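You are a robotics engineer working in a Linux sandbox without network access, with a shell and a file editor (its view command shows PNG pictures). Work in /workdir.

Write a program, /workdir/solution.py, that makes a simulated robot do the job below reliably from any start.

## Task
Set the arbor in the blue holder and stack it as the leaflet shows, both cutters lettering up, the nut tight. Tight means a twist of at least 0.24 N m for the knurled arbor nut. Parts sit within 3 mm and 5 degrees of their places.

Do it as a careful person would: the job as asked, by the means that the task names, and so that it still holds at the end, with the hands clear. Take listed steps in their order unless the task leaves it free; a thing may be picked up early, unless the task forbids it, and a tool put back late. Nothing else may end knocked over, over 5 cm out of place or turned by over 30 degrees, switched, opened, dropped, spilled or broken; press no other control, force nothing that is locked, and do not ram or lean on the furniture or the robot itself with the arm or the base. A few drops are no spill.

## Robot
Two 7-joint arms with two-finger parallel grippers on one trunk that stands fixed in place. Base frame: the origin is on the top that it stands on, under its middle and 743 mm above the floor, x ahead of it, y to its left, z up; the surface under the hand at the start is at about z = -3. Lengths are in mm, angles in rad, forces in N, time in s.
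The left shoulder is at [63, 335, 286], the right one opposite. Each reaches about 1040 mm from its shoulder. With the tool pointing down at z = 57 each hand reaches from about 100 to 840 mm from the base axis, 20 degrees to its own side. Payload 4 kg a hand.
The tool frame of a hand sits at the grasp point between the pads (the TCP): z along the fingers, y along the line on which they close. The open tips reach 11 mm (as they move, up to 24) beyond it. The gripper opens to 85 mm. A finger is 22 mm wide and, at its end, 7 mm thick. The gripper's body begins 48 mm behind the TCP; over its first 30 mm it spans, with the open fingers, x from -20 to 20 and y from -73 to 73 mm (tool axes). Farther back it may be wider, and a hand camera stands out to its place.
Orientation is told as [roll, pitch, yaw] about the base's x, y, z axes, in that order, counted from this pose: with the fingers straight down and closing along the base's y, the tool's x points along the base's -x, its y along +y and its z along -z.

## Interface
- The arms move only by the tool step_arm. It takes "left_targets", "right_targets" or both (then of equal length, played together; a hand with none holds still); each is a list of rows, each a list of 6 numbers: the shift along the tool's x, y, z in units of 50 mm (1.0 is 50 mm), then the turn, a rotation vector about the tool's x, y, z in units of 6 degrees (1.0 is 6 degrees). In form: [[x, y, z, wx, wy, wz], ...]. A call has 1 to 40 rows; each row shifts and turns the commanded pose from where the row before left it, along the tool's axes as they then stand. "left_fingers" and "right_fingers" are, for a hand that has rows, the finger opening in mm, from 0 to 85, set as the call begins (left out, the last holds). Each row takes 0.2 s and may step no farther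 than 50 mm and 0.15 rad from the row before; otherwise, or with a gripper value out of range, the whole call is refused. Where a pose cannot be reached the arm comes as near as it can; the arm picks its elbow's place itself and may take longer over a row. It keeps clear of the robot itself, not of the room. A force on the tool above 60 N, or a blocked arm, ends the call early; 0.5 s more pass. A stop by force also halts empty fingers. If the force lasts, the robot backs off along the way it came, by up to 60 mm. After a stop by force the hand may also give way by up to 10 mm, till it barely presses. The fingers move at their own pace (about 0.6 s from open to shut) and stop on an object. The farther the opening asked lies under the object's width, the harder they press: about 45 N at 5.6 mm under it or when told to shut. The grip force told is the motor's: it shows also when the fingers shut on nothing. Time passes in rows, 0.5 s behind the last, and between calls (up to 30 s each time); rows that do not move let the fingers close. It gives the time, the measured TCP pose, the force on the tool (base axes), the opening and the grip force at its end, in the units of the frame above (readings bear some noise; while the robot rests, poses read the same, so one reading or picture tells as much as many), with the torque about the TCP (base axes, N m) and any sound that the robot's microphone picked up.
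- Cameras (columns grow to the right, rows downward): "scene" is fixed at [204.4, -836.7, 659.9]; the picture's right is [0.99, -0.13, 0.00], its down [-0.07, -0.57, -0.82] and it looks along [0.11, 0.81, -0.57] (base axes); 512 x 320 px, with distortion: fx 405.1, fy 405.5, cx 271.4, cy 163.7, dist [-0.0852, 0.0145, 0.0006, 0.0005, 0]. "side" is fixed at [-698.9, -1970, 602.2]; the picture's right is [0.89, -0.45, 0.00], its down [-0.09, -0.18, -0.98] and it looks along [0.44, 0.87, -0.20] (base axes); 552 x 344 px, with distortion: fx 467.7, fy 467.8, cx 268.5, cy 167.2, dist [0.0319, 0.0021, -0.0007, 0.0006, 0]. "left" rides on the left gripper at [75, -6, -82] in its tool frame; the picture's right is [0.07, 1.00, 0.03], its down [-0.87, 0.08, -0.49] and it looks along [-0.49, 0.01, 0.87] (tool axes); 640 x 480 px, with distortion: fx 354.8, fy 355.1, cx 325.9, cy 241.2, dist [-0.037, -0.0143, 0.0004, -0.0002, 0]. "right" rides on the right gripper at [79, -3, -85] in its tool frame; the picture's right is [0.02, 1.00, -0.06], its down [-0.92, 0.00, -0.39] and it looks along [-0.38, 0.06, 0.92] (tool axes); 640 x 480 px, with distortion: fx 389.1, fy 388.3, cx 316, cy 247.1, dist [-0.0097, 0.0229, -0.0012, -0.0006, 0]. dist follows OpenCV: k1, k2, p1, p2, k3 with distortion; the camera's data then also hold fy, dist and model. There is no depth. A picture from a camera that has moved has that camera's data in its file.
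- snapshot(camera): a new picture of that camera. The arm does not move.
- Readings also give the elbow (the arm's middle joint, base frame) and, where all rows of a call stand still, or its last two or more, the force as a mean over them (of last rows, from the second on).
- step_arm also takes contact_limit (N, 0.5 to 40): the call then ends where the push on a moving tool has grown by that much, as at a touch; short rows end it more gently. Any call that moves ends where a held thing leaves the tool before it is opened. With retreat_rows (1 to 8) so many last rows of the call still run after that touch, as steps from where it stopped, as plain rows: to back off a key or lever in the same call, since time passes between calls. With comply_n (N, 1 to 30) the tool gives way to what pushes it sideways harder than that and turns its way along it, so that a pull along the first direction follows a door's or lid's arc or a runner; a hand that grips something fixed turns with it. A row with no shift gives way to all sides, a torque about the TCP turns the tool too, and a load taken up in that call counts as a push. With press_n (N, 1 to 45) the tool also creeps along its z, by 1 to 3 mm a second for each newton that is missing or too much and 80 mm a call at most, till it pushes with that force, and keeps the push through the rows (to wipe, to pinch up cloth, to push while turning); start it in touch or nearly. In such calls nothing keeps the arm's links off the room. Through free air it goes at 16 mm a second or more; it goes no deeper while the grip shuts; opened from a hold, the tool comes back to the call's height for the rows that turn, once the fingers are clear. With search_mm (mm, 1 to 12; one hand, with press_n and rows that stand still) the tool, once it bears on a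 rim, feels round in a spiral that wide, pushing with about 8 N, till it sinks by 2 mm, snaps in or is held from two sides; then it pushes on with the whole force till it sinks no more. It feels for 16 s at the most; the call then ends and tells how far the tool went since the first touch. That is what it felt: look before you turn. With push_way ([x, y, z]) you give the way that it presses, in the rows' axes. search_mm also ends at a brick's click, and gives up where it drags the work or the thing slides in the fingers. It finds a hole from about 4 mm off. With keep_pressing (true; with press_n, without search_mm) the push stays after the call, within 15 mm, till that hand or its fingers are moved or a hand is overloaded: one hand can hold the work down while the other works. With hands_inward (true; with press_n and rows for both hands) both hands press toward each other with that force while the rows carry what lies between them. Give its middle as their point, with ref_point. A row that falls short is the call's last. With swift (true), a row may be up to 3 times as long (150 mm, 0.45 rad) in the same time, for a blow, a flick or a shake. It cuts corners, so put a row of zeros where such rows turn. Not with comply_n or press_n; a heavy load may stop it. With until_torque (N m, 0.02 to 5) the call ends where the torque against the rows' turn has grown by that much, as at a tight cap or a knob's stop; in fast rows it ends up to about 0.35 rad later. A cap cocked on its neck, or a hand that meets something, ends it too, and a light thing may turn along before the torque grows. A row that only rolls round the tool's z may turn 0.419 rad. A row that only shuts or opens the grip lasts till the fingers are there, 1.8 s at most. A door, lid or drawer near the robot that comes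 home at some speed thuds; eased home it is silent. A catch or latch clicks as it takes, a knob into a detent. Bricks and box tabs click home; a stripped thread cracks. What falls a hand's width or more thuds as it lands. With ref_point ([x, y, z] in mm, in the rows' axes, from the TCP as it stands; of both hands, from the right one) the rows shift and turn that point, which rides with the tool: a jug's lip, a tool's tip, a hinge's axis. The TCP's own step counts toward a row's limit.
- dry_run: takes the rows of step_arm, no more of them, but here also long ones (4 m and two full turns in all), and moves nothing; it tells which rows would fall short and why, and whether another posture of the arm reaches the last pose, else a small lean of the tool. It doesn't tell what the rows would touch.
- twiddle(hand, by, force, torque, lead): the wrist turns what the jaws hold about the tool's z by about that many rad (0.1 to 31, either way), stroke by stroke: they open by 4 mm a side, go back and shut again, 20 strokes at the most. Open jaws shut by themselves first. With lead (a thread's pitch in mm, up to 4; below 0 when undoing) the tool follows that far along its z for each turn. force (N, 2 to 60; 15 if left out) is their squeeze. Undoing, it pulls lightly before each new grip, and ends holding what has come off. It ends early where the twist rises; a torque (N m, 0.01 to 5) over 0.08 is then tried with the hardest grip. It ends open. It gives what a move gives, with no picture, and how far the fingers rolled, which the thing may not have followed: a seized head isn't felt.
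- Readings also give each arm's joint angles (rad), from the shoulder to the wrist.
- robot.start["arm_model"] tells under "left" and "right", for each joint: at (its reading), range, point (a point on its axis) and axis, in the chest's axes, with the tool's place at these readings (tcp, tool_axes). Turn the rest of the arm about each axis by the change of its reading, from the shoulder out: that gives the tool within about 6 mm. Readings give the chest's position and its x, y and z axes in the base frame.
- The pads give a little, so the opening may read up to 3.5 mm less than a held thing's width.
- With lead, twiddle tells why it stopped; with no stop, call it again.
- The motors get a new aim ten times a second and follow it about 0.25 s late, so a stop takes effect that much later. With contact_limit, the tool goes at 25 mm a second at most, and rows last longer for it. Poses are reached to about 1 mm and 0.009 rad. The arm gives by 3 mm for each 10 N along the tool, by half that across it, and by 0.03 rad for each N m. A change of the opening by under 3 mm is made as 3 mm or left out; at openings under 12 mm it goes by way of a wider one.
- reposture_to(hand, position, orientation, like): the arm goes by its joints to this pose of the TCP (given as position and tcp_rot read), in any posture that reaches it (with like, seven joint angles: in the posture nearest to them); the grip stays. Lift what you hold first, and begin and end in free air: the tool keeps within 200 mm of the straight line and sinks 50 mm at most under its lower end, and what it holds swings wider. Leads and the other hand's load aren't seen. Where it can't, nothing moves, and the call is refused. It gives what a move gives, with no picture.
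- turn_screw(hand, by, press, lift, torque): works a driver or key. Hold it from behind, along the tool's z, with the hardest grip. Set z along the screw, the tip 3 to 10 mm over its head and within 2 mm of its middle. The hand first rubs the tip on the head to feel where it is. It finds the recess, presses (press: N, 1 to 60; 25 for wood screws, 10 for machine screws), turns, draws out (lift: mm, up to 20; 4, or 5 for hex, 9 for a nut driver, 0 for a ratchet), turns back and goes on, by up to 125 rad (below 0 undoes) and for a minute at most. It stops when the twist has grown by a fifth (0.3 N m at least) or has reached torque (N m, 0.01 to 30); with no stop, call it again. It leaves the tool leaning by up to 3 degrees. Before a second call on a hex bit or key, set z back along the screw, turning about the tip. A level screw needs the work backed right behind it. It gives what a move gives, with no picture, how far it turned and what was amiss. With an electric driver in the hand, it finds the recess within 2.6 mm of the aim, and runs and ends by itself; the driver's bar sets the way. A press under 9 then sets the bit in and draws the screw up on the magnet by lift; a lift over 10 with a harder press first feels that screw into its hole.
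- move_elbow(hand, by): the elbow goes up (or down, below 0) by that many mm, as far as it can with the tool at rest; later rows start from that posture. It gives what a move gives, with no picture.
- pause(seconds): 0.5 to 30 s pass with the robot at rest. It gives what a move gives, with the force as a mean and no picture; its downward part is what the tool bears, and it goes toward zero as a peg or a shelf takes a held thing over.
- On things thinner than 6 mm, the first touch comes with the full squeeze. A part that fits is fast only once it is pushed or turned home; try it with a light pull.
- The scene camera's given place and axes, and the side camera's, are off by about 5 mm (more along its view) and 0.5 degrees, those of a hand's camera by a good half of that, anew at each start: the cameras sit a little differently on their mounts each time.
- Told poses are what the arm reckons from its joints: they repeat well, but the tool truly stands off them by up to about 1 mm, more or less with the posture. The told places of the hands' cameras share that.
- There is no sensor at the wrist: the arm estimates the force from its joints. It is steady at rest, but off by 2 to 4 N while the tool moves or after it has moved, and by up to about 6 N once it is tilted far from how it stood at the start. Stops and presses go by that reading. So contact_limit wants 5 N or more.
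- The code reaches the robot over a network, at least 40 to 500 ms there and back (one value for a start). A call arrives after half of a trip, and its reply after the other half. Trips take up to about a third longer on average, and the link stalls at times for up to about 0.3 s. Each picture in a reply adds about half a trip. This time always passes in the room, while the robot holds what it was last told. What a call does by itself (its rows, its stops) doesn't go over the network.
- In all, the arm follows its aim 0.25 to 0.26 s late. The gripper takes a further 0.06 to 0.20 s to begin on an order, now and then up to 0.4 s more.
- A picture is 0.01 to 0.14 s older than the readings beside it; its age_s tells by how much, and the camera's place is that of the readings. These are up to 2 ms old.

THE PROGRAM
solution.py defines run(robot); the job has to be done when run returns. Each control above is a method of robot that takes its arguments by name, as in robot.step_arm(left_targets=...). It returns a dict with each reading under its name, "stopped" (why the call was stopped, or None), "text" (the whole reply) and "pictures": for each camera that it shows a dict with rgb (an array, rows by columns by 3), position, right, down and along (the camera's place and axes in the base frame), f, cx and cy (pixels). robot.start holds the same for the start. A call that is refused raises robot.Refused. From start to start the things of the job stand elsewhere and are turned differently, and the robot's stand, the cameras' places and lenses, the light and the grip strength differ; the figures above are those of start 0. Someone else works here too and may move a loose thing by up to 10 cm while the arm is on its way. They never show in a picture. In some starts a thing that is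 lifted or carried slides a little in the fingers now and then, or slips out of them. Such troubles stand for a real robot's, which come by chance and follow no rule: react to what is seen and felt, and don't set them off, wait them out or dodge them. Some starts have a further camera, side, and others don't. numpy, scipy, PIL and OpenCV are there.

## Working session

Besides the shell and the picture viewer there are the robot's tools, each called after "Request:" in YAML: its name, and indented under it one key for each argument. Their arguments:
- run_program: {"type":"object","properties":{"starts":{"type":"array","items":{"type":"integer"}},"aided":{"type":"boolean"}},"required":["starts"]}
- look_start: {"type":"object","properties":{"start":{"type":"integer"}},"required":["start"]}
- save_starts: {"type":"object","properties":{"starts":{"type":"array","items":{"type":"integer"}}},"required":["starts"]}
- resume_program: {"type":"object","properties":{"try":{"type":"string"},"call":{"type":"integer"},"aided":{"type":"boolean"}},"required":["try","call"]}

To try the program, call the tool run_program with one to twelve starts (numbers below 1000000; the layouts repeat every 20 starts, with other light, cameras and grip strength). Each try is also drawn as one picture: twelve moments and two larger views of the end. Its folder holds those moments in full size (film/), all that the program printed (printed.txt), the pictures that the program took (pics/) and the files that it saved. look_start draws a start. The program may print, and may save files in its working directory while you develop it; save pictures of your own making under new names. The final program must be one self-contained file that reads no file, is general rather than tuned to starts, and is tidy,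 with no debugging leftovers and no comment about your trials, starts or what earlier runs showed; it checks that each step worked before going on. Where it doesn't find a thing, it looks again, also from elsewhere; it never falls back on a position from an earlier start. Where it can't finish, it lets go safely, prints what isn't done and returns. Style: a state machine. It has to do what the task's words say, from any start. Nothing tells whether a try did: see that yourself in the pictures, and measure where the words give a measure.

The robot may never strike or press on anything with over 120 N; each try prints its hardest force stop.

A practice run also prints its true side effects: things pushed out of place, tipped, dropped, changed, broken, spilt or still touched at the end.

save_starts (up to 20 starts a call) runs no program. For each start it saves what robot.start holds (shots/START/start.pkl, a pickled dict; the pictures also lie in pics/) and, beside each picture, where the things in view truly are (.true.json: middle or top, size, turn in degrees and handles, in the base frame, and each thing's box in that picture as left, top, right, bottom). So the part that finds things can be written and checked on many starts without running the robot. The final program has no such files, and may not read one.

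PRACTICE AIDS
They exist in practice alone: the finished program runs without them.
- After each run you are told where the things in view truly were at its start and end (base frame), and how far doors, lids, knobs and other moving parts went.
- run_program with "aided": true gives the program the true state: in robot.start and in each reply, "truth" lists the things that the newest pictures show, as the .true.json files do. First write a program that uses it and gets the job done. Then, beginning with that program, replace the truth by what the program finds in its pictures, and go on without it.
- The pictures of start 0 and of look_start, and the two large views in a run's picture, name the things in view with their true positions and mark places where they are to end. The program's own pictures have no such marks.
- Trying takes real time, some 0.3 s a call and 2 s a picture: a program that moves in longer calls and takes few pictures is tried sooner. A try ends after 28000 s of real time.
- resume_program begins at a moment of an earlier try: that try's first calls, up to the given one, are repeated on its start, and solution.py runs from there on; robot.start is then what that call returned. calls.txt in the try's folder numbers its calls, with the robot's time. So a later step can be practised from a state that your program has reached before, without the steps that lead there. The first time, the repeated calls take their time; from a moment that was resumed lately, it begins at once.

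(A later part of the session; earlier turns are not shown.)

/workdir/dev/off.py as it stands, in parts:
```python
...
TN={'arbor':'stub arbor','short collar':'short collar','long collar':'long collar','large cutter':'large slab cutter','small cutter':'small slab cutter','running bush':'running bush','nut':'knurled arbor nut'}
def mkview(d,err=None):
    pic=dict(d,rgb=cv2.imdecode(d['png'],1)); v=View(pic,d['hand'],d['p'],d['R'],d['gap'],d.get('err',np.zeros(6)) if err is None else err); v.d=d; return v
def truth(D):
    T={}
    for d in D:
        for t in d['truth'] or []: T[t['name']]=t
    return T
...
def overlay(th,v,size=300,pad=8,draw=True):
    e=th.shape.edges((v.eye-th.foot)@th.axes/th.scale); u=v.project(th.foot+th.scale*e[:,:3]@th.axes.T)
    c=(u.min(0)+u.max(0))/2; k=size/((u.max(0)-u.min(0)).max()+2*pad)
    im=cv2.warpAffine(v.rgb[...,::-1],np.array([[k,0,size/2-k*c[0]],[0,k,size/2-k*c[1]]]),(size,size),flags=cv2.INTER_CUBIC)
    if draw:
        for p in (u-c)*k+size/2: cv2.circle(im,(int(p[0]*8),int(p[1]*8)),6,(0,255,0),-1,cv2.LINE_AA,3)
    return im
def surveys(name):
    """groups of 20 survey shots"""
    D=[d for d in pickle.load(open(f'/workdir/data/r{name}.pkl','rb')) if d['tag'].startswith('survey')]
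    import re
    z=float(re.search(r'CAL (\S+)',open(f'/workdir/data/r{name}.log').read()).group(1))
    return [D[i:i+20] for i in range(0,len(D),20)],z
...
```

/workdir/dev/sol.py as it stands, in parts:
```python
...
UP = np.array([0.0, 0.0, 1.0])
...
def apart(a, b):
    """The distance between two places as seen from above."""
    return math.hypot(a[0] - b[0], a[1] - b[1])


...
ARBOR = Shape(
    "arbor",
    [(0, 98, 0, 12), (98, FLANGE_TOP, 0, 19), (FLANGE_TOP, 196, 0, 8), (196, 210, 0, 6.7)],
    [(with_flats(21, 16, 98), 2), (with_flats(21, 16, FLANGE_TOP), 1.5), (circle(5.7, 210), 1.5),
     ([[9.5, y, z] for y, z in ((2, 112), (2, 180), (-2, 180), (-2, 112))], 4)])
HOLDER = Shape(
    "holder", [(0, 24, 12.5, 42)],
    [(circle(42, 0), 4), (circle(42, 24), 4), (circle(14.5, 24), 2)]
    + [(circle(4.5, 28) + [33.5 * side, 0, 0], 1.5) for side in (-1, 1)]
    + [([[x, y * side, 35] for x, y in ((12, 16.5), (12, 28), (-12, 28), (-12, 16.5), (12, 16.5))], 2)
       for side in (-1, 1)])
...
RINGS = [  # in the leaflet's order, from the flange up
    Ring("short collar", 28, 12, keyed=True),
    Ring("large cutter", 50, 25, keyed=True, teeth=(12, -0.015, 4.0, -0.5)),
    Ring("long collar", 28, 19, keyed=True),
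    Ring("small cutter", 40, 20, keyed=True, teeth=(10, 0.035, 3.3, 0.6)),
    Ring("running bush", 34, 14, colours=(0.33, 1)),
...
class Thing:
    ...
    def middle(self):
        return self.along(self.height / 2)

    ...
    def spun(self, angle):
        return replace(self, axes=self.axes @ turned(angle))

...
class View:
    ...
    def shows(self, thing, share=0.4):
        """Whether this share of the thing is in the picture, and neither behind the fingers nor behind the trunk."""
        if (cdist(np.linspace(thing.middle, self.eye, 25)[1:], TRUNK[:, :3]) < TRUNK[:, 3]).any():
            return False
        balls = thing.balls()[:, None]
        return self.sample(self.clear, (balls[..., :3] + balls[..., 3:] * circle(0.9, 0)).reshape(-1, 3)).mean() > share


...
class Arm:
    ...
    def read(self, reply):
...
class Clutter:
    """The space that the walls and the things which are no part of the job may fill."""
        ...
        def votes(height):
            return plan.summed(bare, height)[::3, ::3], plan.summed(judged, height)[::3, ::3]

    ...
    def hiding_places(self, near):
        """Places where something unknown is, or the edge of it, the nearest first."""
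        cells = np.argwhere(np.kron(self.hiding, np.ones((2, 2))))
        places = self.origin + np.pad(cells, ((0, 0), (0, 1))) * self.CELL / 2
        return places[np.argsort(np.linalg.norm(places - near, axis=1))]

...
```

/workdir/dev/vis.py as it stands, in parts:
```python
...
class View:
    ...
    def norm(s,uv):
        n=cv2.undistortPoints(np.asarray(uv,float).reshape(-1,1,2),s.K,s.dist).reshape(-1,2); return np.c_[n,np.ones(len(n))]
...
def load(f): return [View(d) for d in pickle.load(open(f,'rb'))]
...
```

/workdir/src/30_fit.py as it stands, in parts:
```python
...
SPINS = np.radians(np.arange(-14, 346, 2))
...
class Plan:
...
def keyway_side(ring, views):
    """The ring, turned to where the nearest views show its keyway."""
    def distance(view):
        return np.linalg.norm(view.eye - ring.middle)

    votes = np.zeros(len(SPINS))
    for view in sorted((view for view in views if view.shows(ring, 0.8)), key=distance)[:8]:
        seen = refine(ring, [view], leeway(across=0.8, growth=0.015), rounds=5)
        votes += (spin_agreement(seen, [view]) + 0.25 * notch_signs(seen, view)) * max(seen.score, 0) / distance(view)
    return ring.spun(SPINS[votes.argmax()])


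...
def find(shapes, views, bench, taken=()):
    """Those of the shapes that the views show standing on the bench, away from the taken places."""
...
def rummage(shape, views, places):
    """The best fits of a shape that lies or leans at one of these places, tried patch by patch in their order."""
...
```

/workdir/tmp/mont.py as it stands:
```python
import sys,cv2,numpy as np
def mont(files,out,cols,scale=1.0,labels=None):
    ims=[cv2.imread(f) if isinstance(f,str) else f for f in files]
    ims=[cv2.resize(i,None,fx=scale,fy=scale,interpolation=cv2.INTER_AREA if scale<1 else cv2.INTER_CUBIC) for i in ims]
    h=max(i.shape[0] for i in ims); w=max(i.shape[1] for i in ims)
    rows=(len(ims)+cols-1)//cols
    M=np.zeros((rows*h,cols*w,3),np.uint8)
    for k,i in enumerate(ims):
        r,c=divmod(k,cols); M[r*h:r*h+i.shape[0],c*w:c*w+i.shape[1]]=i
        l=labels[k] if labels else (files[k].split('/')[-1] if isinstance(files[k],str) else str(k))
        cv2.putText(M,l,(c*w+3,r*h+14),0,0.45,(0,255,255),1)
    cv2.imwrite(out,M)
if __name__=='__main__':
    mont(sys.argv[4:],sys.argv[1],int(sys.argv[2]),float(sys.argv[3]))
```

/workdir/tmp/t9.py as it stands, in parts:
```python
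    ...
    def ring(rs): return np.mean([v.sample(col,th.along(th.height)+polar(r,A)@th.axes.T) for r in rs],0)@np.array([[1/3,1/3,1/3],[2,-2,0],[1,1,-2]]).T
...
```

```bash
cd /workdir && python - <<'EOF'
import re
p='src/30_fit.py'; s=open(p).read()
assert s.count("    return ring.spun(SPINS[votes.argmax()])")==1
s=s.replace("    return ring.spun(SPINS[votes.argmax()])",'    return ring.spun(SPINS[ndimage.gaussian_filter1d(votes, 2, mode="wrap").argmax()])')
open(p,'w').write(s)
EOF
./build.sh; cat build.sh; cat dev/tdrop.py; ls data | grep rb
```

```text
1636 solution.py
#!/bin/sh
# ./build.sh [dev [extra.py]]: joins src/ into solution.py; "dev" keeps dbg lines and adds the recorder
cd /workdir; cat src/[0-8]*.py | grep -v "dbg(" > dev/sol.py; cp dev/sol.py solution.py
[ "$1" = dev ] && cat src/[0-8]*.py $2 src/9*.py > solution.py
python3 -m py_compile solution.py dev/sol.py; wc -l solution.py
import sys; sys.path.insert(0,'/workdir/dev')
from thold2 import *
for lay in range(20):
  out=[]
  for k in (0,1):
    job=mkjob(lay,k); G=grips(job.room,job.thing,job.goals(),15); S=[g for g in G if g.goal]
    a=min(S,key=lambda g:g.cost); b=min([g for g in S if g.pick[4]>.6],key=lambda g:g.cost,default=None)
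    out.append((round(a.cost),round(float(a.pick[4]),2),b and round(b.cost)))
  print(lay,out)
rb27.log
rb27.pkl
rb28.log
rb28.pkl
rb29.log
rb29.pkl
rb31.log
rb32.log
rb32.pkl
rb35.log
rb35.pkl
rb36.log
rb36.pkl
rb37.log
rb37.pkl
rb38.log
rb38.pkl
rb39.log
rb39.pkl
```

```bash
cd /workdir && grep -ln "rummage" dev/*.py tmp/*.py; cat dev/t319d.py; for f in $(grep -ln "rummage" tmp/*.py | tail -1); do echo "== $f"; cat $f; done
```

```text
dev/final_v2c.py
dev/final_v2e.py
dev/sol.py
dev/t319.py
tmp/t12.py
tmp/t3.py
import sys; sys.path.insert(0,'/workdir/dev')
from t319 import *
for k,c,h in ((6,(445.4,-56),.71),(7,(445.4,-56),.71),(8,(445.4,-56),.71),(10,(267,-52),0)):
    job=mk(k); job.locate(); V=job.views; c=np.r_[c,z]; soft=[v.softened() for v in V]
    P=job.room.clutter.hiding_places(c); allp={tuple(p[:2]//36) for p in P}; P=P[np.linalg.norm(P-c,axis=1)<30]; print('==',k,len(allp))
    po=[(kk*math.tau/n,l) for l,n in {1.57: 25, 1.05: 12, 0.5: 8}.items() for kk in range(n)]
    patches={}
    for p in P: patches.setdefault(tuple(p[:2]//36),[]).append(p)
    for patch in list(map(np.array,patches.values()))[:1]:
        ce=patch.mean(0); G=[Thing(NUT,ce,turned(*a)).resting(ce) for a in po]
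        near=sorted((v for v in soft if v.shows(G[0])),key=lambda v:np.linalg.norm(v.eye-ce))[:6]
        t=time.time(); G=[best_shift(g,near,patch-ce) for g in G]; t=time.time()-t; o=np.argsort([-g.score for g in G])
        for i in o[:9]:
            t1=time.time(); f=rated(fit_fallen(G[i],V,soft),V)
            print(len(patch),np.round(po[i],2),G[i].middle,round(G[i].score,3),round(rated(G[i],near).score,3),'->',round(f.score,2),round(t,2),round(time.time()-t1,2))
== tmp/t3.py
import sys; sys.path.insert(0,'dev')
from off import *
import os
cv2.setNumThreads(1)
sol.VERB=int(os.environ.get('V',0))
o=[]
for a in sys.argv[2:]:
    n,k,names=a.split(':');S,z=surveys(n);D=S[int(k)]
    T=truth(D);T0=truth(S[0]);V=[mkview(d) for d in D]
    fn=f'data/F{n}_{k}.pkl'
    if not os.path.exists(fn): pickle.dump([(f.shape.name,f.foot,f.axes,f.score) for f in find([ARBOR]+RINGS+[HOLDER],V,z).values()],open(fn,'wb'))
    F=[Thing({**SH,'holder':HOLDER}[q[0]],q[1],q[2],1,q[3]) for q in pickle.load(open(fn,'rb')) if q[3]>.36]
    C=Clutter(V,z,F)
    for i in names:
        sh=([ARBOR]+RINGS)[int(i)];t0=T0.get(TN[sh.name]);t=time.time()
        P=C.hiding_places(np.array(t0['centre'] if t0 else [300,0,0]))
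        P=P[np.min([f.distance(P+5*UP) for f in F],0)>3]
        fits=rummage(sh,V,P)
        fits.sort(key=lambda x:-x.score.real);f=fits[0];tt=T.get(TN[sh.name])
        print(n,sh.name,len(P),f'{time.time()-t:.0f}s',f.middle.round(),round(math.degrees(math.acos(f.axes[2,2]))),np.array([x.score for x in fits if x is f or apart(x.middle,f.middle)>12][:3]),len(fits),tt and (tt['centre'],tt['tilt']),flush=True)
        vs=sorted([v for v in V if v.shows(f)],key=lambda v:np.linalg.norm(v.eye-f.foot))
        o.append(np.vstack([overlay(f,v,200) for v in (vs[0],vs[min(2,len(vs)-1)])]))
cv2.imwrite(sys.argv[1],np.hstack(o))
```

```bash
cd /workdir && cat > dev/treg.py <<'EOF'
import sys; sys.path.insert(0,'dev')
from off import *
import os
cv2.setNumThreads(1)
o=[]
for n in sys.argv[2:]:
    S,z=surveys(n);D=S[-1]
    T=truth(D);T0=truth(S[0]);V=[mkview(d) for d in D]
    F=[f for f in find([ARBOR]+RINGS+[HOLDER],V,z).values() if f.score>.4]
    C=Clutter(V,z,F)
    for sh in [ARBOR]+RINGS:
        if sh in [f.shape for f in F]: continue
        t0=T0.get(TN[sh.name]);t=time.time()
        P=C.hiding_places(np.array(t0['centre'] if t0 else [300,0,0]))
        P=P[np.min([f.distance(P+5*UP) for f in F],0)>3]
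        fits=rummage(sh,V,P)
        if not fits: print(n,sh.name,'none'); continue
        fits.sort(key=lambda x:-x.score.real);f=fits[0];tt=T.get(TN[sh.name])
        print(n,sh.name,len(P),f'{time.time()-t:.0f}s',f.middle.round(),round(math.degrees(math.acos(f.axes[2,2]))),np.array([x.score for x in fits if x is f or apart(x.middle,f.middle)>12][:3]),len(fits),tt and (tt['centre'],tt['tilt']),flush=True)
        vs=sorted([v for v in V if v.shows(f)],key=lambda v:np.linalg.norm(v.eye-f.foot))
        o.append(np.vstack([overlay(f,v,150) for v in (vs[0],vs[min(2,len(vs)-1)])]))
cv2.imwrite(sys.argv[1],np.hstack(o))
EOF
export OMP_NUM_THREADS=1 OPENBLAS_NUM_THREADS=1
(python dev/treg.py tmp/reg1.png b29 b32 b39 > tmp/reg1.txt 2>&1 &) ; timeout 560 python dev/treg.py tmp/reg2.png b35 b36 > tmp/reg2.txt 2>&1; cat tmp/reg1.txt tmp/reg2.txt
```

```text
b29 arbor 17612 172s [130. -91.   6.] 88 [0.39 0.15 0.14] 17 ([130.0, -91.0, 8.0], 88)
b32 arbor 20092 8s [236. -49.   9.] 89 [0.41 0.08] 3 None
b32 short collar 20092 67s [ 128. -134.   10.] 91 [0.39 0.27 0.25] 61 None
b32 large cutter 20092 114s [470.  94.  21.] 89 [0.38 0.19 0.18] 55 None
b32 long collar 20092 78s [318. 551.  10.] 91 [0.37 0.29 0.28] 54 None
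b35 arbor 21138 165s [107.   1.  59.] 61 [0.33 0.14 0.13] 24 ([108.0, 1.0, 58.0], 61)
b35 short collar 21138 47s [533. -56.  13.] 92 [0.32 0.28 0.18] 21 ([532.0, -57.0, 12.0], 90)
b36 arbor 16404 168s [ 163. -652.   52.] 122 [0.17 0.14 0.14] 21 ([291.0, 33.0, 35.0], 0)
b36 short collar 16404 63s [581.  68.   4.] 30 [0.28 0.2  0.18] 54 ([-3534.0, 2852.0, -742.0], 0)
```

```bash
cd /workdir && sleep 570; cat tmp/reg1.txt
```

```text
b29 arbor 17612 172s [130. -91.   6.] 88 [0.39 0.15 0.14] 17 ([130.0, -91.0, 8.0], 88)
b32 arbor 20092 8s [236. -49.   9.] 89 [0.41 0.08] 3 None
b32 short collar 20092 67s [ 128. -134.   10.] 91 [0.39 0.27 0.25] 61 None
b32 large cutter 20092 114s [470.  94.  21.] 89 [0.38 0.19 0.18] 55 None
b32 long collar 20092 78s [318. 551.  10.] 91 [0.37 0.29 0.28] 54 None
b32 small cutter 20092 111s [ 201. -226.    6.] 1 [0.37 0.2  0.18] 56 None
b39 arbor 19550 5s [287. 358.  14.] 87 [0.46] 2 None
b39 long collar 19550 43s [567.   9.  12.] 18 [0.22 0.17 0.17] 37 None
```

```bash
cd /workdir && tail -15 data/rb39.log; pgrep -fa treg; ls -la tmp/reg1.png; ls runs | tail -30
```

```text
   t446.1 r [ 398.5 -127.5  370.5] [-0.176, 0.55] lean -0.002 g 85.2 F [ 0.1 -1.1  0. ] T [-0.04 -0.05  0.2 ] q [ 0.96 -0.04  0.05  1.84  0.54  1.12 -1.27]  
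   shot 54
   t449.1 r [280.6 -60.7 310.1] [0.001, 0.0] lean 0.000 g 85.2 F [-0.4 -0.5  1.5] T [-0.04 -0.08  0.08] q [ 1.01  0.1   0.15  1.74 -0.02  1.3  -0.86]  
   shot 55
   t452.4 r [ 270.  -239.8  400.1] [0.699, -0.002] lean -0.004 g 85.2 F [-0.2 -0.2  0.5] T [-0.2  0.1  0. ] q [ 0.92 -0.24  0.38  1.75  0.08  1.62  0.15]  
   shot 56
   t455.9 r [ 300.2 -269.6  420.3] [1.57, 0.099] lean 0.009 g 85.2 F [-0.3  0.2  1.2] T [-0.24  0.06  0.02] q [ 1.12 -0.28  0.69  1.68  0.09  1.64  1.13]  
   shot 57
   t459.4 r [321.5 -10.4 349.2] [1.747, 0.549] lean -0.006 g 85.2 F [-0.2 -1.6  0.5] T [ 0.01 -0.12 -0.06] q [ 1.18  0.07  0.74  1.81 -0.63  1.19  1.51]  
   shot 58
   t463.0 r [ 379.4 -250.   399.9] [2.617, 0.0] lean 0.002 g 85.2 F [-1.2  0.7  1.9] T [-0.16  0.06  0.16] q [ 1.01  0.02  0.8   1.55 -0.02  1.58  2.4 ]  
   shot 59
   t466.4 r [ 153.6 -144.7  370.2] [2.97, 0.499] lean 0.002 g 85.2 F [-0.6  0.1  1.4] T [ 0.01 -0.12  0.02] q [ 1.24 -0.08  0.61  1.84 -0.31  1.71  2.34]  
   shot 60
   t475.1 r [309.9 -50.4 330. ] [0.8, -0.003] lean 0.000 g 85.2 F [-1.  -0.6  2.4] T [-0.1  -0.17  0.08] q [ 0.85  0.16  0.02  1.61 -0.    1.38 -0.04]  
-rw-r--r-- 1 agent agent 522850 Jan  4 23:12 tmp/reg1.png
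044_start30
044_start39
045_start206
045_start208
045_start209
045_start211
045_start212
045_start216
046_start23
046_start27
047_start301
047_start302
047_start304
047_start305
047_start310
047_start314
048_start303
048_start306
048_start307
048_start308
048_start309
048_start311
048_start320
049_start312
049_start313
049_start315
049_start316
049_start317
049_start318
049_start319
```

View /workdir/tmp/reg1.png

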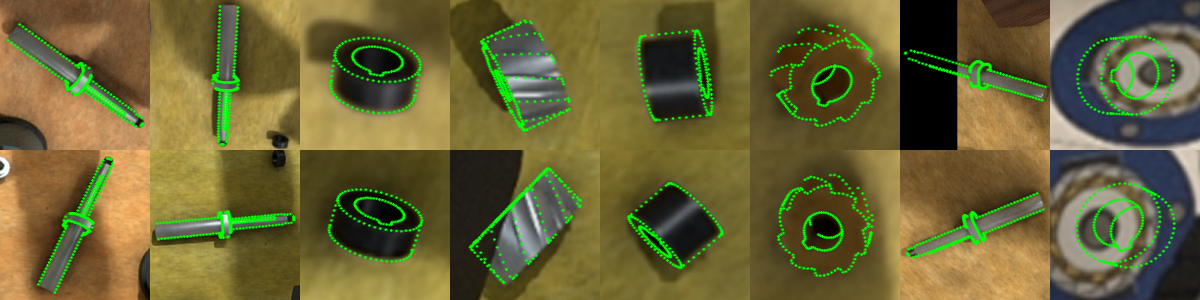

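```bash
cd /workdir && ls runs/020_start39 | head; python - <<'EOF'
import sys; sys.path.insert(0,'dev')
from off import *
D=pickle.load(open('data/rb39.pkl','rb'))
for i,d in enumerate(D):
    for t in d['truth'] or []:
        if t['name']=='long collar': print(i,d['tag'],t['centre'],t.get('tilt'))
EOF
./build.sh; md5sum solution.py; grep -n "dbg\|open(" solution.py; rm -rf src_v2f; cp -r src src_v2f; cp solution.py dev/final_v2f.py
```

```text
calls.txt
film
film.png
log.txt
pics
printed.txt
shots.pkl
solution.py
0 survey arbor [404.0, 345.0, 8.0] 0
1 survey arbor [404.0, 345.0, 8.0] 0
2 survey arbor [404.0, 345.0, 8.0] 0
3 survey arbor [404.0, 345.0, 8.0] 0
4 survey arbor [404.0, 345.0, 8.0] 0
5 survey arbor [404.0, 345.0, 8.0] 0
6 survey arbor [404.0, 345.0, 8.0] 0
7 survey arbor [404.0, 345.0, 8.0] 0
8 survey arbor [404.0, 345.0, 8.0] 0
9 survey arbor [404.0, 345.0, 8.0] 0
10 survey arbor [404.0, 345.0, 8.0] 0
11 survey arbor [404.0, 345.0, 8.0] 0
12 survey arbor [404.0, 345.0, 8.0] 0
13 survey arbor [404.0, 345.0, 8.0] 0
14 survey arbor [404.0, 345.0, 8.0] 0
15 survey arbor [404.0, 345.0, 8.0] 0
16 survey arbor [404.0, 345.0, 8.0] 0
17 survey arbor [404.0, 345.0, 8.0] 0
18 survey arbor [404.0, 345.0, 8.0] 0
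19 survey arbor [404.0, 345.0, 8.0] 0
20 approach short collar [404.0, 345.0, 8.0] 0
21 grasp short collar [404.0, 345.0, 8.0] 0
22 grasp short collar [404.0, 345.0, 8.0] 0
23 approach large cutter [404.0, 345.0, 8.0] 0
24 grasp large cutter [404.0, 345.0, 8.0] 0
25 grasp large cutter [404.0, 345.0, 8.0] 0
26 approach long collar [404.0, 345.0, 8.0] 0
27 grasp long collar [404.0, 345.0, 8.0] 0
28 grasp long collar [405.0, 345.0, 8.0] 0
29 approach small cutter [454.0, 722.0, -732.0] 180
30 grasp small cutter [454.0, 722.0, -732.0] 180
31 grasp small cutter [454.0, 722.0, -732.0] 180
1636 solution.py
6915759065f589f14e57e01e7609be50  solution.py
```

Request:
run_program:
  starts: [419,408,400,401,402,404,405]

```text
start 419: the program ran to its end; ended at 699 s after 219 calls; force stops 0; side effects: none; picture: runs/051_start419/film.png
truly, at the start (base frame, mm): stub arbor middle [276.0, 265.0, 103.0], turned -111.0 degrees; short collar middle [298.0, -159.0, 4.0], turned 136.0 degrees; large slab cutter middle [407.0, -42.0, 11.0], turned 68.0 degrees; long collar middle [404.0, 345.0, 8.0], turned -62.0 degrees; small slab cutter middle [200.0, -53.0, 8.0], turned 94.0 degrees; running bush middle [371.0, -169.0, 5.0], turned -161.0 degrees; knurled arbor nut middle [257.0, 29.0, 7.0], turned -44.0 degrees; anti-seize paste tin middle [715.0, 409.0, 30.0], turned -157.0 degrees; arbor block middle [395.0, 223.0, 43.0], turned -72.0 degrees; leaflet middle [645.0, 111.0, 142.0], turned -93.0 degrees; micrometer case middle [584.0, -403.0, 14.0], turned -71.0 degrees
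truly, at the end (base frame, mm): stub arbor middle [321.0, 65.0, 31.0], turned 85.0 degrees; short collar middle [322.0, 65.0, 42.0], turned 84.0 degrees; large slab cutter middle [322.0, 65.0, 61.0], turned 85.0 degrees; long collar middle [322.0, 65.0, 83.0], turned 89.0 degrees; small slab cutter middle [322.0, 65.0, 102.0], turned 85.0 degrees; running bush middle [322.0, 65.0, 119.0], turned -75.0 degrees; knurled arbor nut middle [321.0, 65.0, 135.0], turned 85.0 degrees
The arbor is stacked and its nut is tight.

start 408: the program ran to its end; ended at 1622 s after 681 calls; force stops 0; side effects: none; picture: runs/051_start408/film.png
truly, at the start (base frame, mm): stub arbor middle [354.0, -2.0, 104.0], turned -67.0 degrees; short collar middle [254.0, 35.0, 5.0], turned -30.0 degrees; large slab cutter middle [84.0, -90.0, 12.0], turned 20.0 degrees; long collar middle [461.0, 290.0, 9.0], turned 51.0 degrees; small slab cutter middle [185.0, 114.0, 9.0], turned 32.0 degrees; running bush middle [255.0, -61.0, 6.0], turned -9.0 degrees; knurled arbor nut middle [322.0, 413.0, 8.0], turned 85.0 degrees; leaflet middle [509.0, -89.0, 134.0], turned -135.0 degrees; arbor block middle [451.0, 188.0, 26.0], turned -134.0 degrees
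truly, at the end (base frame, mm): stub arbor middle [294.0, 75.0, 32.0], turned -134.0 degrees; short collar middle [294.0, 75.0, 43.0], turned -133.0 degrees; large slab cutter middle [294.0, 75.0, 62.0], turned -133.0 degrees; long collar middle [294.0, 74.0, 84.0], turned -134.0 degrees; small slab cutter middle [294.0, 74.0, 103.0], turned -134.0 degrees; running bush middle [294.0, 74.0, 120.0], turned 26.0 degrees; knurled arbor nut middle [294.0, 75.0, 136.0], turned -62.0 degrees
park: the left hand has lost what it held
park: the left hand has lost what it held
carry: the left hand has lost what it held
grasp: the right hand has lost what it held
grasp: the fingers met something on the way down
The arbor is stacked and its nut is tight.

start 400: the program ran to its end; ended at 790 s after 279 calls; force stops 0; side effects: none; picture: runs/051_start400/film.png
truly, at the start (base frame, mm): 
truly, at the end (base frame, mm): stub arbor middle [307.0, -98.0, 30.0], turned 100.0 degrees; short collar middle [307.0, -98.0, 41.0], turned 99.0 degrees; large slab cutter middle [307.0, -98.0, 59.0], turned 102.0 degrees; long collar middle [307.0, -98.0, 81.0], turned 99.0 degrees; small slab cutter middle [307.0, -98.0, 101.0], turned 99.0 degrees; running bush middle [307.0, -98.0, 118.0], turned -114.0 degrees; knurled arbor nut middle [307.0, -98.0, 133.0], turned 143.0 degrees
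grasp: the short collar is not where it was
The arbor is stacked and its nut is tight.

start 401: the program ran to its end; ended at 1156 s after 421 calls; force stops 0; side effects: none; picture: runs/051_start401/film.png
truly, at the start (base frame, mm): stub arbor middle [382.0, 52.0, 102.0], turned 88.0 degrees; short collar middle [206.0, 367.0, 3.0], turned 107.0 degrees; large slab cutter middle [232.0, -283.0, 10.0], turned 48.0 degrees; long collar middle [204.0, 21.0, 7.0], turned 159.0 degrees; small slab cutter middle [4.0, -106.0, 7.0], turned 129.0 degrees; running bush middle [304.0, -41.0, 4.0], turned 45.0 degrees; knurled arbor nut middle [217.0, 152.0, 6.0], turned -172.0 degrees; leaflet middle [555.0, 64.0, 132.0], turned -89.0 degrees; arbor block middle [360.0, 173.0, 24.0], turned -39.0 degrees; micrometer case middle [542.0, -418.0, 13.0], turned -64.0 degrees
truly, at the end (base frame, mm): stub arbor middle [287.0, 41.0, 30.0], turned -98.0 degrees; short collar middle [287.0, 41.0, 41.0], turned -97.0 degrees; large slab cutter middle [287.0, 41.0, 60.0], turned -95.0 degrees; long collar middle [288.0, 41.0, 82.0], turned -97.0 degrees; small slab cutter middle [287.0, 41.0, 101.0], turned -100.0 degrees; running bush middle [288.0, 41.0, 118.0], turned 179.0 degrees; knurled arbor nut middle [287.0, 41.0, 133.0], turned 81.0 degrees
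grasp: the right hand has lost what it held
grasp: the left hand has lost what it held
carry: the left hand has lost what it held
The arbor is stacked and its nut is tight.

start 402: the program ran to its end; ended at 816 s after 263 calls; force stops 0; side effects: none; picture: runs/051_start402/film.png
truly, at the start (base frame, mm): stub arbor middle [223.0, 62.0, 96.0], turned -144.0 degrees; short collar middle [109.0, 58.0, -3.0], turned 144.0 degrees; large slab cutter middle [382.0, -51.0, 3.0], turned -12.0 degrees; long collar middle [218.0, 286.0, 0.0], turned -58.0 degrees; small slab cutter middle [401.0, 62.0, 1.0], turned 101.0 degrees; running bush middle [272.0, 176.0, -2.0], turned 94.0 degrees; knurled arbor nut middle [254.0, -83.0, -1.0], turned -18.0 degrees; arbor block middle [397.0, 281.0, 36.0], turned 124.0 degrees; leaflet middle [585.0, 146.0, 134.0], turned -92.0 degrees; micrometer case middle [636.0, -301.0, 6.0], turned -104.0 degrees
truly, at the end (base frame, mm): stub arbor middle [323.0, 121.0, 24.0], turned -92.0 degrees; short collar middle [323.0, 121.0, 35.0], turned -92.0 degrees; large slab cutter middle [324.0, 121.0, 53.0], turned -93.0 degrees; long collar middle [323.0, 121.0, 75.0], turned -91.0 degrees; small slab cutter middle [323.0, 121.0, 94.0], turned -93.0 degrees; running bush middle [323.0, 121.0, 111.0], turned 57.0 degrees; knurled arbor nut middle [323.0, 121.0, 127.0], turned -121.0 degrees
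grasp: the small cutter is not where it was
The arbor is stacked and its nut is tight.

start 404: the program ran to its end; ended at 710 s after 210 calls; force stops 0; side effects: none; picture: runs/051_start404/film.png
truly, at the start (base frame, mm): stub arbor middle [457.0, 27.0, 104.0], turned -172.0 degrees; short collar middle [332.0, -86.0, 5.0], turned 49.0 degrees; large slab cutter middle [433.0, -136.0, 12.0], turned -6.0 degrees; long collar middle [97.0, -32.0, 9.0], turned -142.0 degrees; small slab cutter middle [192.0, -106.0, 9.0], turned -32.0 degrees; running bush middle [155.0, 111.0, 6.0], turned 1.0 degrees; knurled arbor nut middle [183.0, -234.0, 8.0], turned 106.0 degrees; micrometer case middle [471.0, -505.0, 14.0], turned -91.0 degrees; leaflet middle [582.0, -105.0, 134.0], turned -103.0 degrees; arbor block middle [426.0, 163.0, 44.0], turned 97.0 degrees
truly, at the end (base frame, mm): stub arbor middle [287.0, -36.0, 32.0], turned 75.0 degrees; short collar middle [286.0, -36.0, 43.0], turned 76.0 degrees; large slab cutter middle [287.0, -36.0, 62.0], turned 74.0 degrees; long collar middle [287.0, -36.0, 84.0], turned 75.0 degrees; small slab cutter middle [287.0, -36.0, 103.0], turned 74.0 degrees; running bush middle [286.0, -36.0, 120.0], turned -56.0 degrees; knurled arbor nut middle [287.0, -36.0, 136.0], turned 164.0 degrees
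The arbor is stacked and its nut is tight.

start 405: the program ran to its end; ended at 642 s after 196 calls; force stops 0; side effects: none; picture: runs/051_start405/film.png
truly, at the start (base frame, mm): stub arbor middle [284.0, 186.0, 104.0], turned 35.0 degrees; short collar middle [305.0, -97.0, 5.0], turned 39.0 degrees; large slab cutter middle [411.0, -39.0, 12.0], turned 36.0 degrees; long collar middle [195.0, -44.0, 9.0], turned 87.0 degrees; small slab cutter middle [475.0, 101.0, 9.0], turned 111.0 degrees; running bush middle [548.0, 130.0, 6.0], turned -41.0 degrees; knurled arbor nut middle [202.0, 69.0, 8.0], turned -27.0 degrees; arbor block middle [384.0, 350.0, 26.0], turned -61.0 degrees; leaflet middle [692.0, 179.0, 126.0], turned -96.0 degrees; micrometer case middle [611.0, -380.0, 15.0], turned -122.0 degrees
truly, at the end (base frame, mm): stub arbor middle [365.0, 109.0, 32.0], turned -97.0 degrees; short collar middle [365.0, 110.0, 43.0], turned -98.0 degrees; large slab cutter middle [365.0, 110.0, 62.0], turned -99.0 degrees; long collar middle [365.0, 110.0, 84.0], turned -99.0 degrees; small slab cutter middle [365.0, 110.0, 103.0], turned -98.0 degrees; running bush middle [365.0, 110.0, 120.0], turned -20.0 degrees; knurled arbor nut middle [365.0, 109.0, 136.0], turned -137.0 degrees
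The arbor is stacked and its nut is tight.
```

View /workdir/runs/051_start408/film.png

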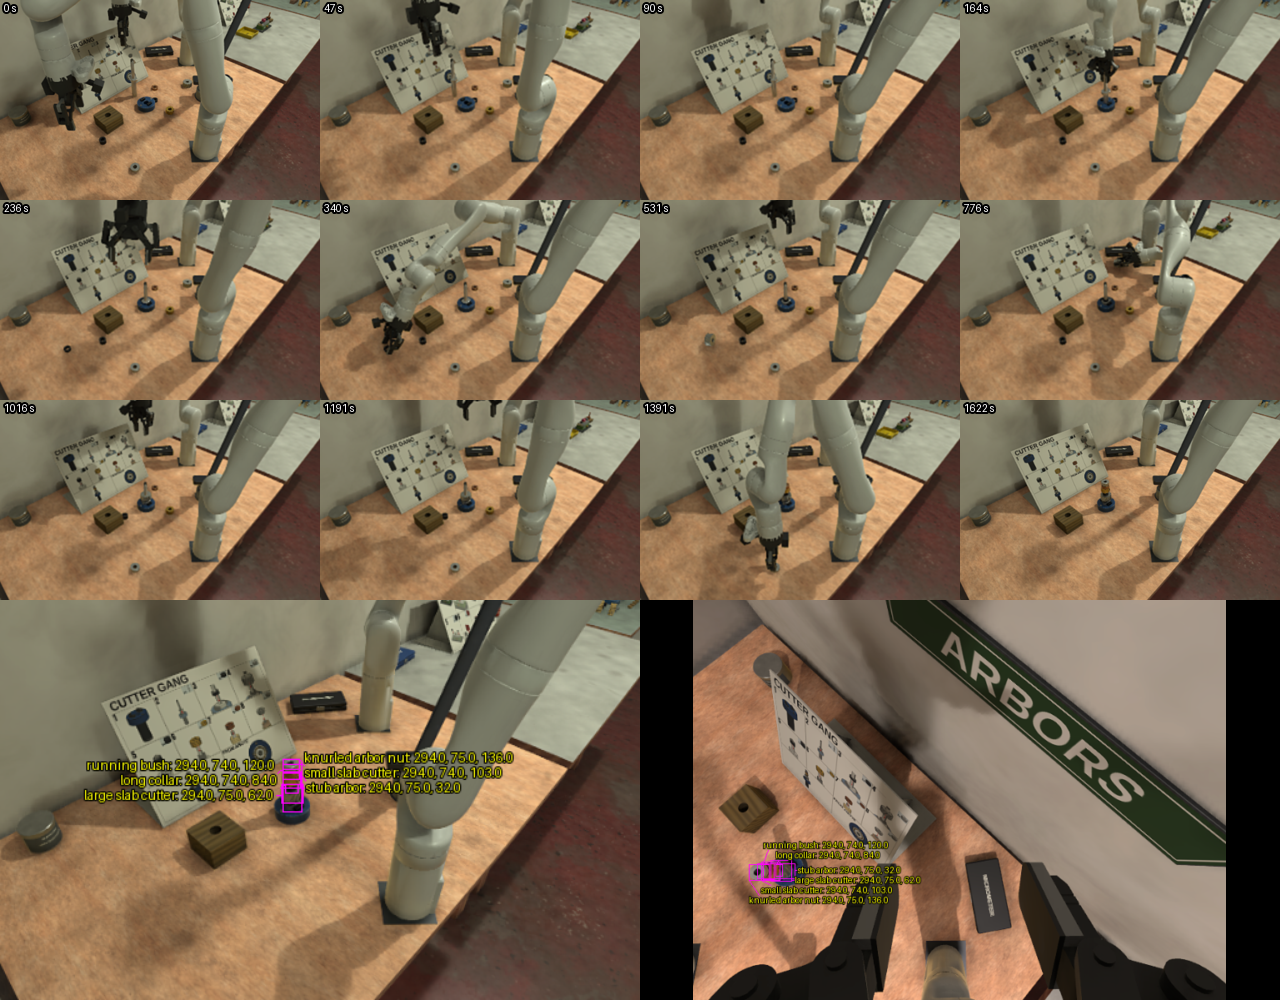

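```bash
cd /workdir; ls runs/051_start408 runs/051_start408/film; ls runs/051_start408/pics | wc -l; tail -5 runs/051_start408/calls.txt | cut -c1-300
```

```text
runs/051_start408:
calls.txt
film
film.png
pics
printed.txt
solution.py

runs/051_start408/film:
00_0s.png
01_47s.png
02_90s.png
03_164s.png
04_236s.png
05_340s.png
06_531s.png
07_776s.png
08_1016s.png
09_1191s.png
10_1391s.png
11_1622s.png
418
677 1612.6 s snapshot
678 1614.3 s step_arm
679 1617.1 s step_arm
680 1619.4 s reposture_to
681 1622.3 s reposture_to
```

```bash
cd /workdir && ls runs/051_start408/pics | sed -n '1,6p;400,418p'; cat runs/051_start408/pics/$(ls runs/051_start408/pics | grep json | tail -1); cat dev/fromrun.py; ls tmp/*.py | tr '\n' ' '
```

```text
000_left.json
000_left.png
000_right.json
000_right.png
000_scene.json
000_scene.png
687_right.png
690_right.json
690_right.png
692_right.json
692_right.png
697_right.json
697_right.png
701_right.json
701_right.png
710_left.json
710_left.png
716_left.json
716_left.png
718_left.json
718_left.png
721_left.json
721_left.png
734_left.json
734_left.png
{"position": [278.5, -4.9, 318.3], "right": [-0.9855, 0.1617, -0.0521], "down": [0.1296, 0.9137, 0.3853], "along": [0.1099, 0.373, -0.9214], "f": 378.3, "cx": 315.9, "cy": 238.6, "fy": 376.8, "dist": [-0.0701, 0.0146, 0.0, 0.0002, 0], "model": "radial", "age_s": 0.123}"""python3 dev/fromrun.py RUNDIR START: shots from a final-build run's pics -> data/pSTART.pkl"""
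import sys; sys.path.insert(0,'/workdir/dev')
from off import *
import json,glob
run,s=sys.argv[1:3]; st=pickle.load(open(f'/workdir/shots/{s}/start.pkl','rb')); M={}
def ax(p): return np.array([p['right'],p['down'],p['along']],float).T
for h in ('left','right'):
    R=Rotation.from_euler('xyz',st[h+'_tcp_rot']).as_matrix()@TOOL_DOWN; p=st['pictures'][h]
    M[h]=(R.T@(np.array(p['position'])-st[h+'_position']),R.T@ax(p))
D=[]
for f in sorted(glob.glob(f'/workdir/runs/{run}/pics/*.json')):
    n,h=f.split('/')[-1][:-5].split('_')[:2]
    if h not in M or int(n)==0: continue
    d=json.load(open(f)); R=ax(d)@M[h][1].T
    d.update(n=int(n),hand=h,R=R,p=np.array(d['position'])-R@M[h][0],png=cv2.imencode('.png',cv2.imread(f[:-4]+'png')[...,::-1])[1])
    d.update(tag='survey' if d['p'][2]>280 else 'near',gap=85 if d['p'][2]>280 else 60); D.append(d)
S=[d for d in D if d['tag']=='survey']; z,E=calibrate([mkview(d) for d in S[:20]])
for d in D: d['err']=E[d['hand']]
pickle.dump((D,z),open(f'/workdir/data/p{s}.pkl','wb')); print(len(S),z,[d['n'] for d in S[::20]])
tmp/at.py tmp/c.py tmp/c1.py tmp/c2.py tmp/c3.py tmp/d1.py tmp/d2.py tmp/d3.py tmp/d4.py tmp/d5.py tmp/d6.py tmp/d7.py tmp/det.py tmp/g.py tmp/g2.py tmp/l1.py tmp/map.py tmp/mkset.py tmp/mont.py tmp/p1.py tmp/show.py tmp/sub.py tmp/t1.py tmp/t10.py tmp/t11.py tmp/t12.py tmp/t13.py tmp/t14.py tmp/t15.py tmp/t16.py tmp/t17.py tmp/t18.py tmp/t19.py tmp/t2.py tmp/t208.py tmp/t3.py tmp/t4.py tmp/t5.py tmp/t6.py tmp/t7.py tmp/t8.py tmp/t9.py tmp/thold.py tmp/top.py tmp/z.py 
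```

Request:
run_program:
  starts: [403,406,407,409,410,411,412]

```text
start 403: the program ran to its end; ended at 1056 s after 364 calls; force stops 0; side effects: none; picture: runs/052_start403/film.png
truly, at the start (base frame, mm): stub arbor middle [210.0, 243.0, 98.0], turned -169.0 degrees; short collar middle [327.0, -77.0, -1.0], turned -156.0 degrees; large slab cutter middle [266.0, -266.0, 6.0], turned -112.0 degrees; long collar middle [123.0, -172.0, 3.0], turned -152.0 degrees; small slab cutter middle [18.0, 148.0, 3.0], turned 136.0 degrees; running bush middle [364.0, -252.0, 0.0], turned 93.0 degrees; knurled arbor nut middle [192.0, -185.0, 2.0], turned 159.0 degrees; arbor block middle [306.0, 123.0, 20.0], turned -133.0 degrees; leaflet middle [513.0, -104.0, 128.0], turned -91.0 degrees; anti-seize paste tin middle [531.0, 384.0, 27.0], turned -49.0 degrees
truly, at the end (base frame, mm): stub arbor middle [227.0, -78.0, 26.0], turned 91.0 degrees; short collar middle [227.0, -79.0, 37.0], turned 93.0 degrees; large slab cutter middle [227.0, -79.0, 56.0], turned 91.0 degrees; long collar middle [227.0, -78.0, 78.0], turned 94.0 degrees; small slab cutter middle [227.0, -79.0, 97.0], turned 91.0 degrees; running bush middle [227.0, -79.0, 114.0], turned 59.0 degrees; knurled arbor nut middle [227.0, -78.0, 130.0], turned -114.0 degrees
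park: the right hand has lost what it held
carry: the left hand has lost what it held
The arbor is stacked and its nut is tight.

start 406: the program ran to its end; ended at 997 s after 359 calls; force stops 0; side effects: none; picture: runs/052_start406/film.png
truly, at the start (base frame, mm): stub arbor middle [356.0, -76.0, 97.0], turned -81.0 degrees; short collar middle [317.0, -29.0, -2.0], turned -46.0 degrees; large slab cutter middle [229.0, -92.0, 5.0], turned -53.0 degrees; long collar middle [306.0, 61.0, 2.0], turned 141.0 degrees; small slab cutter middle [143.0, 87.0, 2.0], turned -156.0 degrees; running bush middle [32.0, 114.0, -1.0], turned -121.0 degrees; knurled arbor nut middle [308.0, 205.0, 1.0], turned -51.0 degrees; leaflet middle [477.0, -159.0, 116.0], turned -133.0 degrees; arbor block middle [449.0, 149.0, 37.0], turned -165.0 degrees
truly, at the end (base frame, mm): stub arbor middle [241.0, 36.0, 25.0], turned -135.0 degrees; short collar middle [241.0, 36.0, 36.0], turned -135.0 degrees; large slab cutter middle [240.0, 36.0, 55.0], turned -131.0 degrees; long collar middle [241.0, 36.0, 77.0], turned -138.0 degrees; small slab cutter middle [241.0, 36.0, 96.0], turned -137.0 degrees; running bush middle [241.0, 36.0, 113.0], turned 109.0 degrees; knurled arbor nut middle [241.0, 36.0, 129.0], turned 158.0 degrees
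grasp: the left hand has lost what it held
carry: the left hand has lost what it held
The arbor is stacked and its nut is tight.

start 407: the program ran to its end; ended at 703 s after 213 calls; force stops 0; side effects: none; picture: runs/052_start407/film.png
truly, at the start (base frame, mm): stub arbor middle [218.0, 12.0, 96.0], turned 55.0 degrees; short collar middle [417.0, -29.0, -3.0], turned 179.0 degrees; large slab cutter middle [457.0, -115.0, 3.0], turned 67.0 degrees; long collar middle [217.0, 145.0, 0.0], turned -100.0 degrees; small slab cutter middle [307.0, -109.0, 1.0], turned -153.0 degrees; running bush middle [331.0, -182.0, -2.0], turned 28.0 degrees; knurled arbor nut middle [178.0, -186.0, -1.0], turned -143.0 degrees; arbor block middle [363.0, 148.0, 18.0], turned -89.0 degrees; leaflet middle [652.0, -20.0, 117.0], turned -96.0 degrees; micrometer case middle [607.0, -435.0, 6.0], turned -136.0 degrees
truly, at the end (base frame, mm): stub arbor middle [331.0, -1.0, 24.0], turned 86.0 degrees; short collar middle [332.0, -1.0, 35.0], turned 85.0 degrees; large slab cutter middle [331.0, -1.0, 53.0], turned 86.0 degrees; long collar middle [332.0, -1.0, 75.0], turned 88.0 degrees; small slab cutter middle [331.0, -1.0, 95.0], turned 87.0 degrees; running bush middle [331.0, -1.0, 112.0], turned 115.0 degrees; knurled arbor nut middle [331.0, -1.0, 127.0], turned -66.0 degrees
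The arbor is stacked and its nut is tight.

start 409: the program ran to its end; ended at 992 s after 338 calls; force stops 0; side effects: none; picture: runs/052_start409/film.png
truly, at the start (base frame, mm): stub arbor middle [110.0, 34.0, 97.0], turned -153.0 degrees; short collar middle [358.0, -66.0, -2.0], turned 45.0 degrees; large slab cutter middle [217.0, -251.0, 4.0], turned -149.0 degrees; long collar middle [338.0, 98.0, 1.0], turned 156.0 degrees; small slab cutter middle [210.0, 18.0, 2.0], turned 13.0 degrees; running bush middle [361.0, 289.0, -1.0], turned -121.0 degrees; knurled arbor nut middle [187.0, -116.0, 0.0], turned -160.0 degrees; micrometer case middle [529.0, -535.0, 31.0], turned -77.0 degrees; leaflet middle [591.0, -127.0, 120.0], turned -102.0 degrees; arbor block middle [420.0, 163.0, 37.0], turned 52.0 degrees
truly, at the end (base frame, mm): stub arbor middle [307.0, -12.0, 25.0], turned -98.0 degrees; short collar middle [307.0, -12.0, 36.0], turned -97.0 degrees; large slab cutter middle [307.0, -12.0, 54.0], turned -98.0 degrees; long collar middle [307.0, -12.0, 76.0], turned -96.0 degrees; small slab cutter middle [307.0, -12.0, 95.0], turned -97.0 degrees; running bush middle [307.0, -12.0, 112.0], turned 142.0 degrees; knurled arbor nut middle [307.0, -12.0, 128.0], turned 81.0 degrees
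grasp: the left hand has lost what it held
carry: the left hand has lost what it held
The arbor is stacked and its nut is tight.

start 410: the program ran to its end; ended at 1000 s after 358 calls; force stops 0; side effects: none; picture: runs/052_start410/film.png
truly, at the start (base frame, mm): stub arbor middle [78.0, 124.0, 100.0], turned -65.0 degrees; short collar middle [341.0, 158.0, 1.0], turned -83.0 degrees; large slab cutter middle [426.0, -23.0, 7.0], turned -34.0 degrees; long collar middle [215.0, 25.0, 4.0], turned -133.0 degrees; small slab cutter middle [386.0, 79.0, 5.0], turned -54.0 degrees; running bush middle [123.0, -15.0, 2.0], turned 35.0 degrees; knurled arbor nut middle [250.0, 148.0, 3.0], turned 90.0 degrees; anti-seize paste tin middle [510.0, 561.0, 23.0], turned -51.0 degrees; leaflet middle [569.0, 157.0, 121.0], turned -84.0 degrees; arbor block middle [307.0, 253.0, 40.0], turned -138.0 degrees
truly, at the end (base frame, mm): stub arbor middle [277.0, 78.0, 28.0], turned 99.0 degrees; short collar middle [277.0, 78.0, 38.0], turned 102.0 degrees; large slab cutter middle [277.0, 78.0, 57.0], turned 98.0 degrees; long collar middle [277.0, 78.0, 79.0], turned 101.0 degrees; small slab cutter middle [277.0, 78.0, 98.0], turned 99.0 degrees; running bush middle [277.0, 78.0, 115.0], turned -102.0 degrees; knurled arbor nut middle [277.0, 78.0, 131.0], turned 176.0 degrees
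grasp: the right hand has lost what it held
grasp: the long collar is not where it was
The arbor is stacked and its nut is tight.

start 411: the program ran to its end; ended at 792 s after 262 calls; force stops 0; side effects: none; picture: runs/052_start411/film.png
truly, at the start (base frame, mm): stub arbor middle [113.0, 107.0, 103.0], turned -65.0 degrees; short collar middle [183.0, 282.0, 4.0], turned -46.0 degrees; large slab cutter middle [429.0, -220.0, 10.0], turned -102.0 degrees; long collar middle [329.0, 112.0, 7.0], turned 124.0 degrees; small slab cutter middle [282.0, 154.0, 8.0], turned 67.0 degrees; running bush middle [409.0, 178.0, 5.0], turned 85.0 degrees; knurled arbor nut middle [365.0, -113.0, 6.0], turned -62.0 degrees; leaflet middle [646.0, 118.0, 140.0], turned -80.0 degrees; arbor block middle [412.0, 272.0, 25.0], turned -68.0 degrees; micrometer case middle [677.0, -322.0, 12.0], turned -96.0 degrees
truly, at the end (base frame, mm): stub arbor middle [356.0, 62.0, 31.0], turned -86.0 degrees; short collar middle [356.0, 62.0, 42.0], turned -85.0 degrees; large slab cutter middle [356.0, 62.0, 60.0], turned -86.0 degrees; long collar middle [356.0, 62.0, 82.0], turned -84.0 degrees; small slab cutter middle [356.0, 62.0, 102.0], turned -85.0 degrees; running bush middle [356.0, 62.0, 119.0], turned 169.0 degrees; knurled arbor nut middle [356.0, 62.0, 134.0], turned -161.0 degrees
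grasp: the short collar is not where it was
The arbor is stacked and its nut is tight.

start 412: the program ran to its end; ended at 673 s after 202 calls; force stops 0; side effects: none; picture: runs/052_start412/film.png
truly, at the start (base frame, mm): stub arbor middle [361.0, 9.0, 101.0], turned -19.0 degrees; short collar middle [242.0, -128.0, 2.0], turned 124.0 degrees; large slab cutter middle [413.0, 75.0, 9.0], turned 87.0 degrees; long collar middle [263.0, 99.0, 6.0], turned 10.0 degrees; small slab cutter middle [173.0, -45.0, 6.0], turned -171.0 degrees; running bush middle [403.0, -74.0, 3.0], turned -77.0 degrees; knurled arbor nut middle [446.0, 153.0, 5.0], turned -88.0 degrees; leaflet middle [611.0, -17.0, 139.0], turned -103.0 degrees; arbor block middle [414.0, 307.0, 23.0], turned -140.0 degrees; micrometer case middle [510.0, -377.0, 10.0], turned -95.0 degrees
truly, at the end (base frame, mm): stub arbor middle [325.0, 92.0, 29.0], turned -104.0 degrees; short collar middle [326.0, 92.0, 40.0], turned -105.0 degrees; large slab cutter middle [325.0, 93.0, 59.0], turned -103.0 degrees; long collar middle [325.0, 93.0, 81.0], turned -104.0 degrees; small slab cutter middle [325.0, 92.0, 100.0], turned -101.0 degrees; running bush middle [325.0, 92.0, 117.0], turned 177.0 degrees; knurled arbor nut middle [325.0, 92.0, 133.0], turned 154.0 degrees
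The arbor is stacked and its nut is tight.
```

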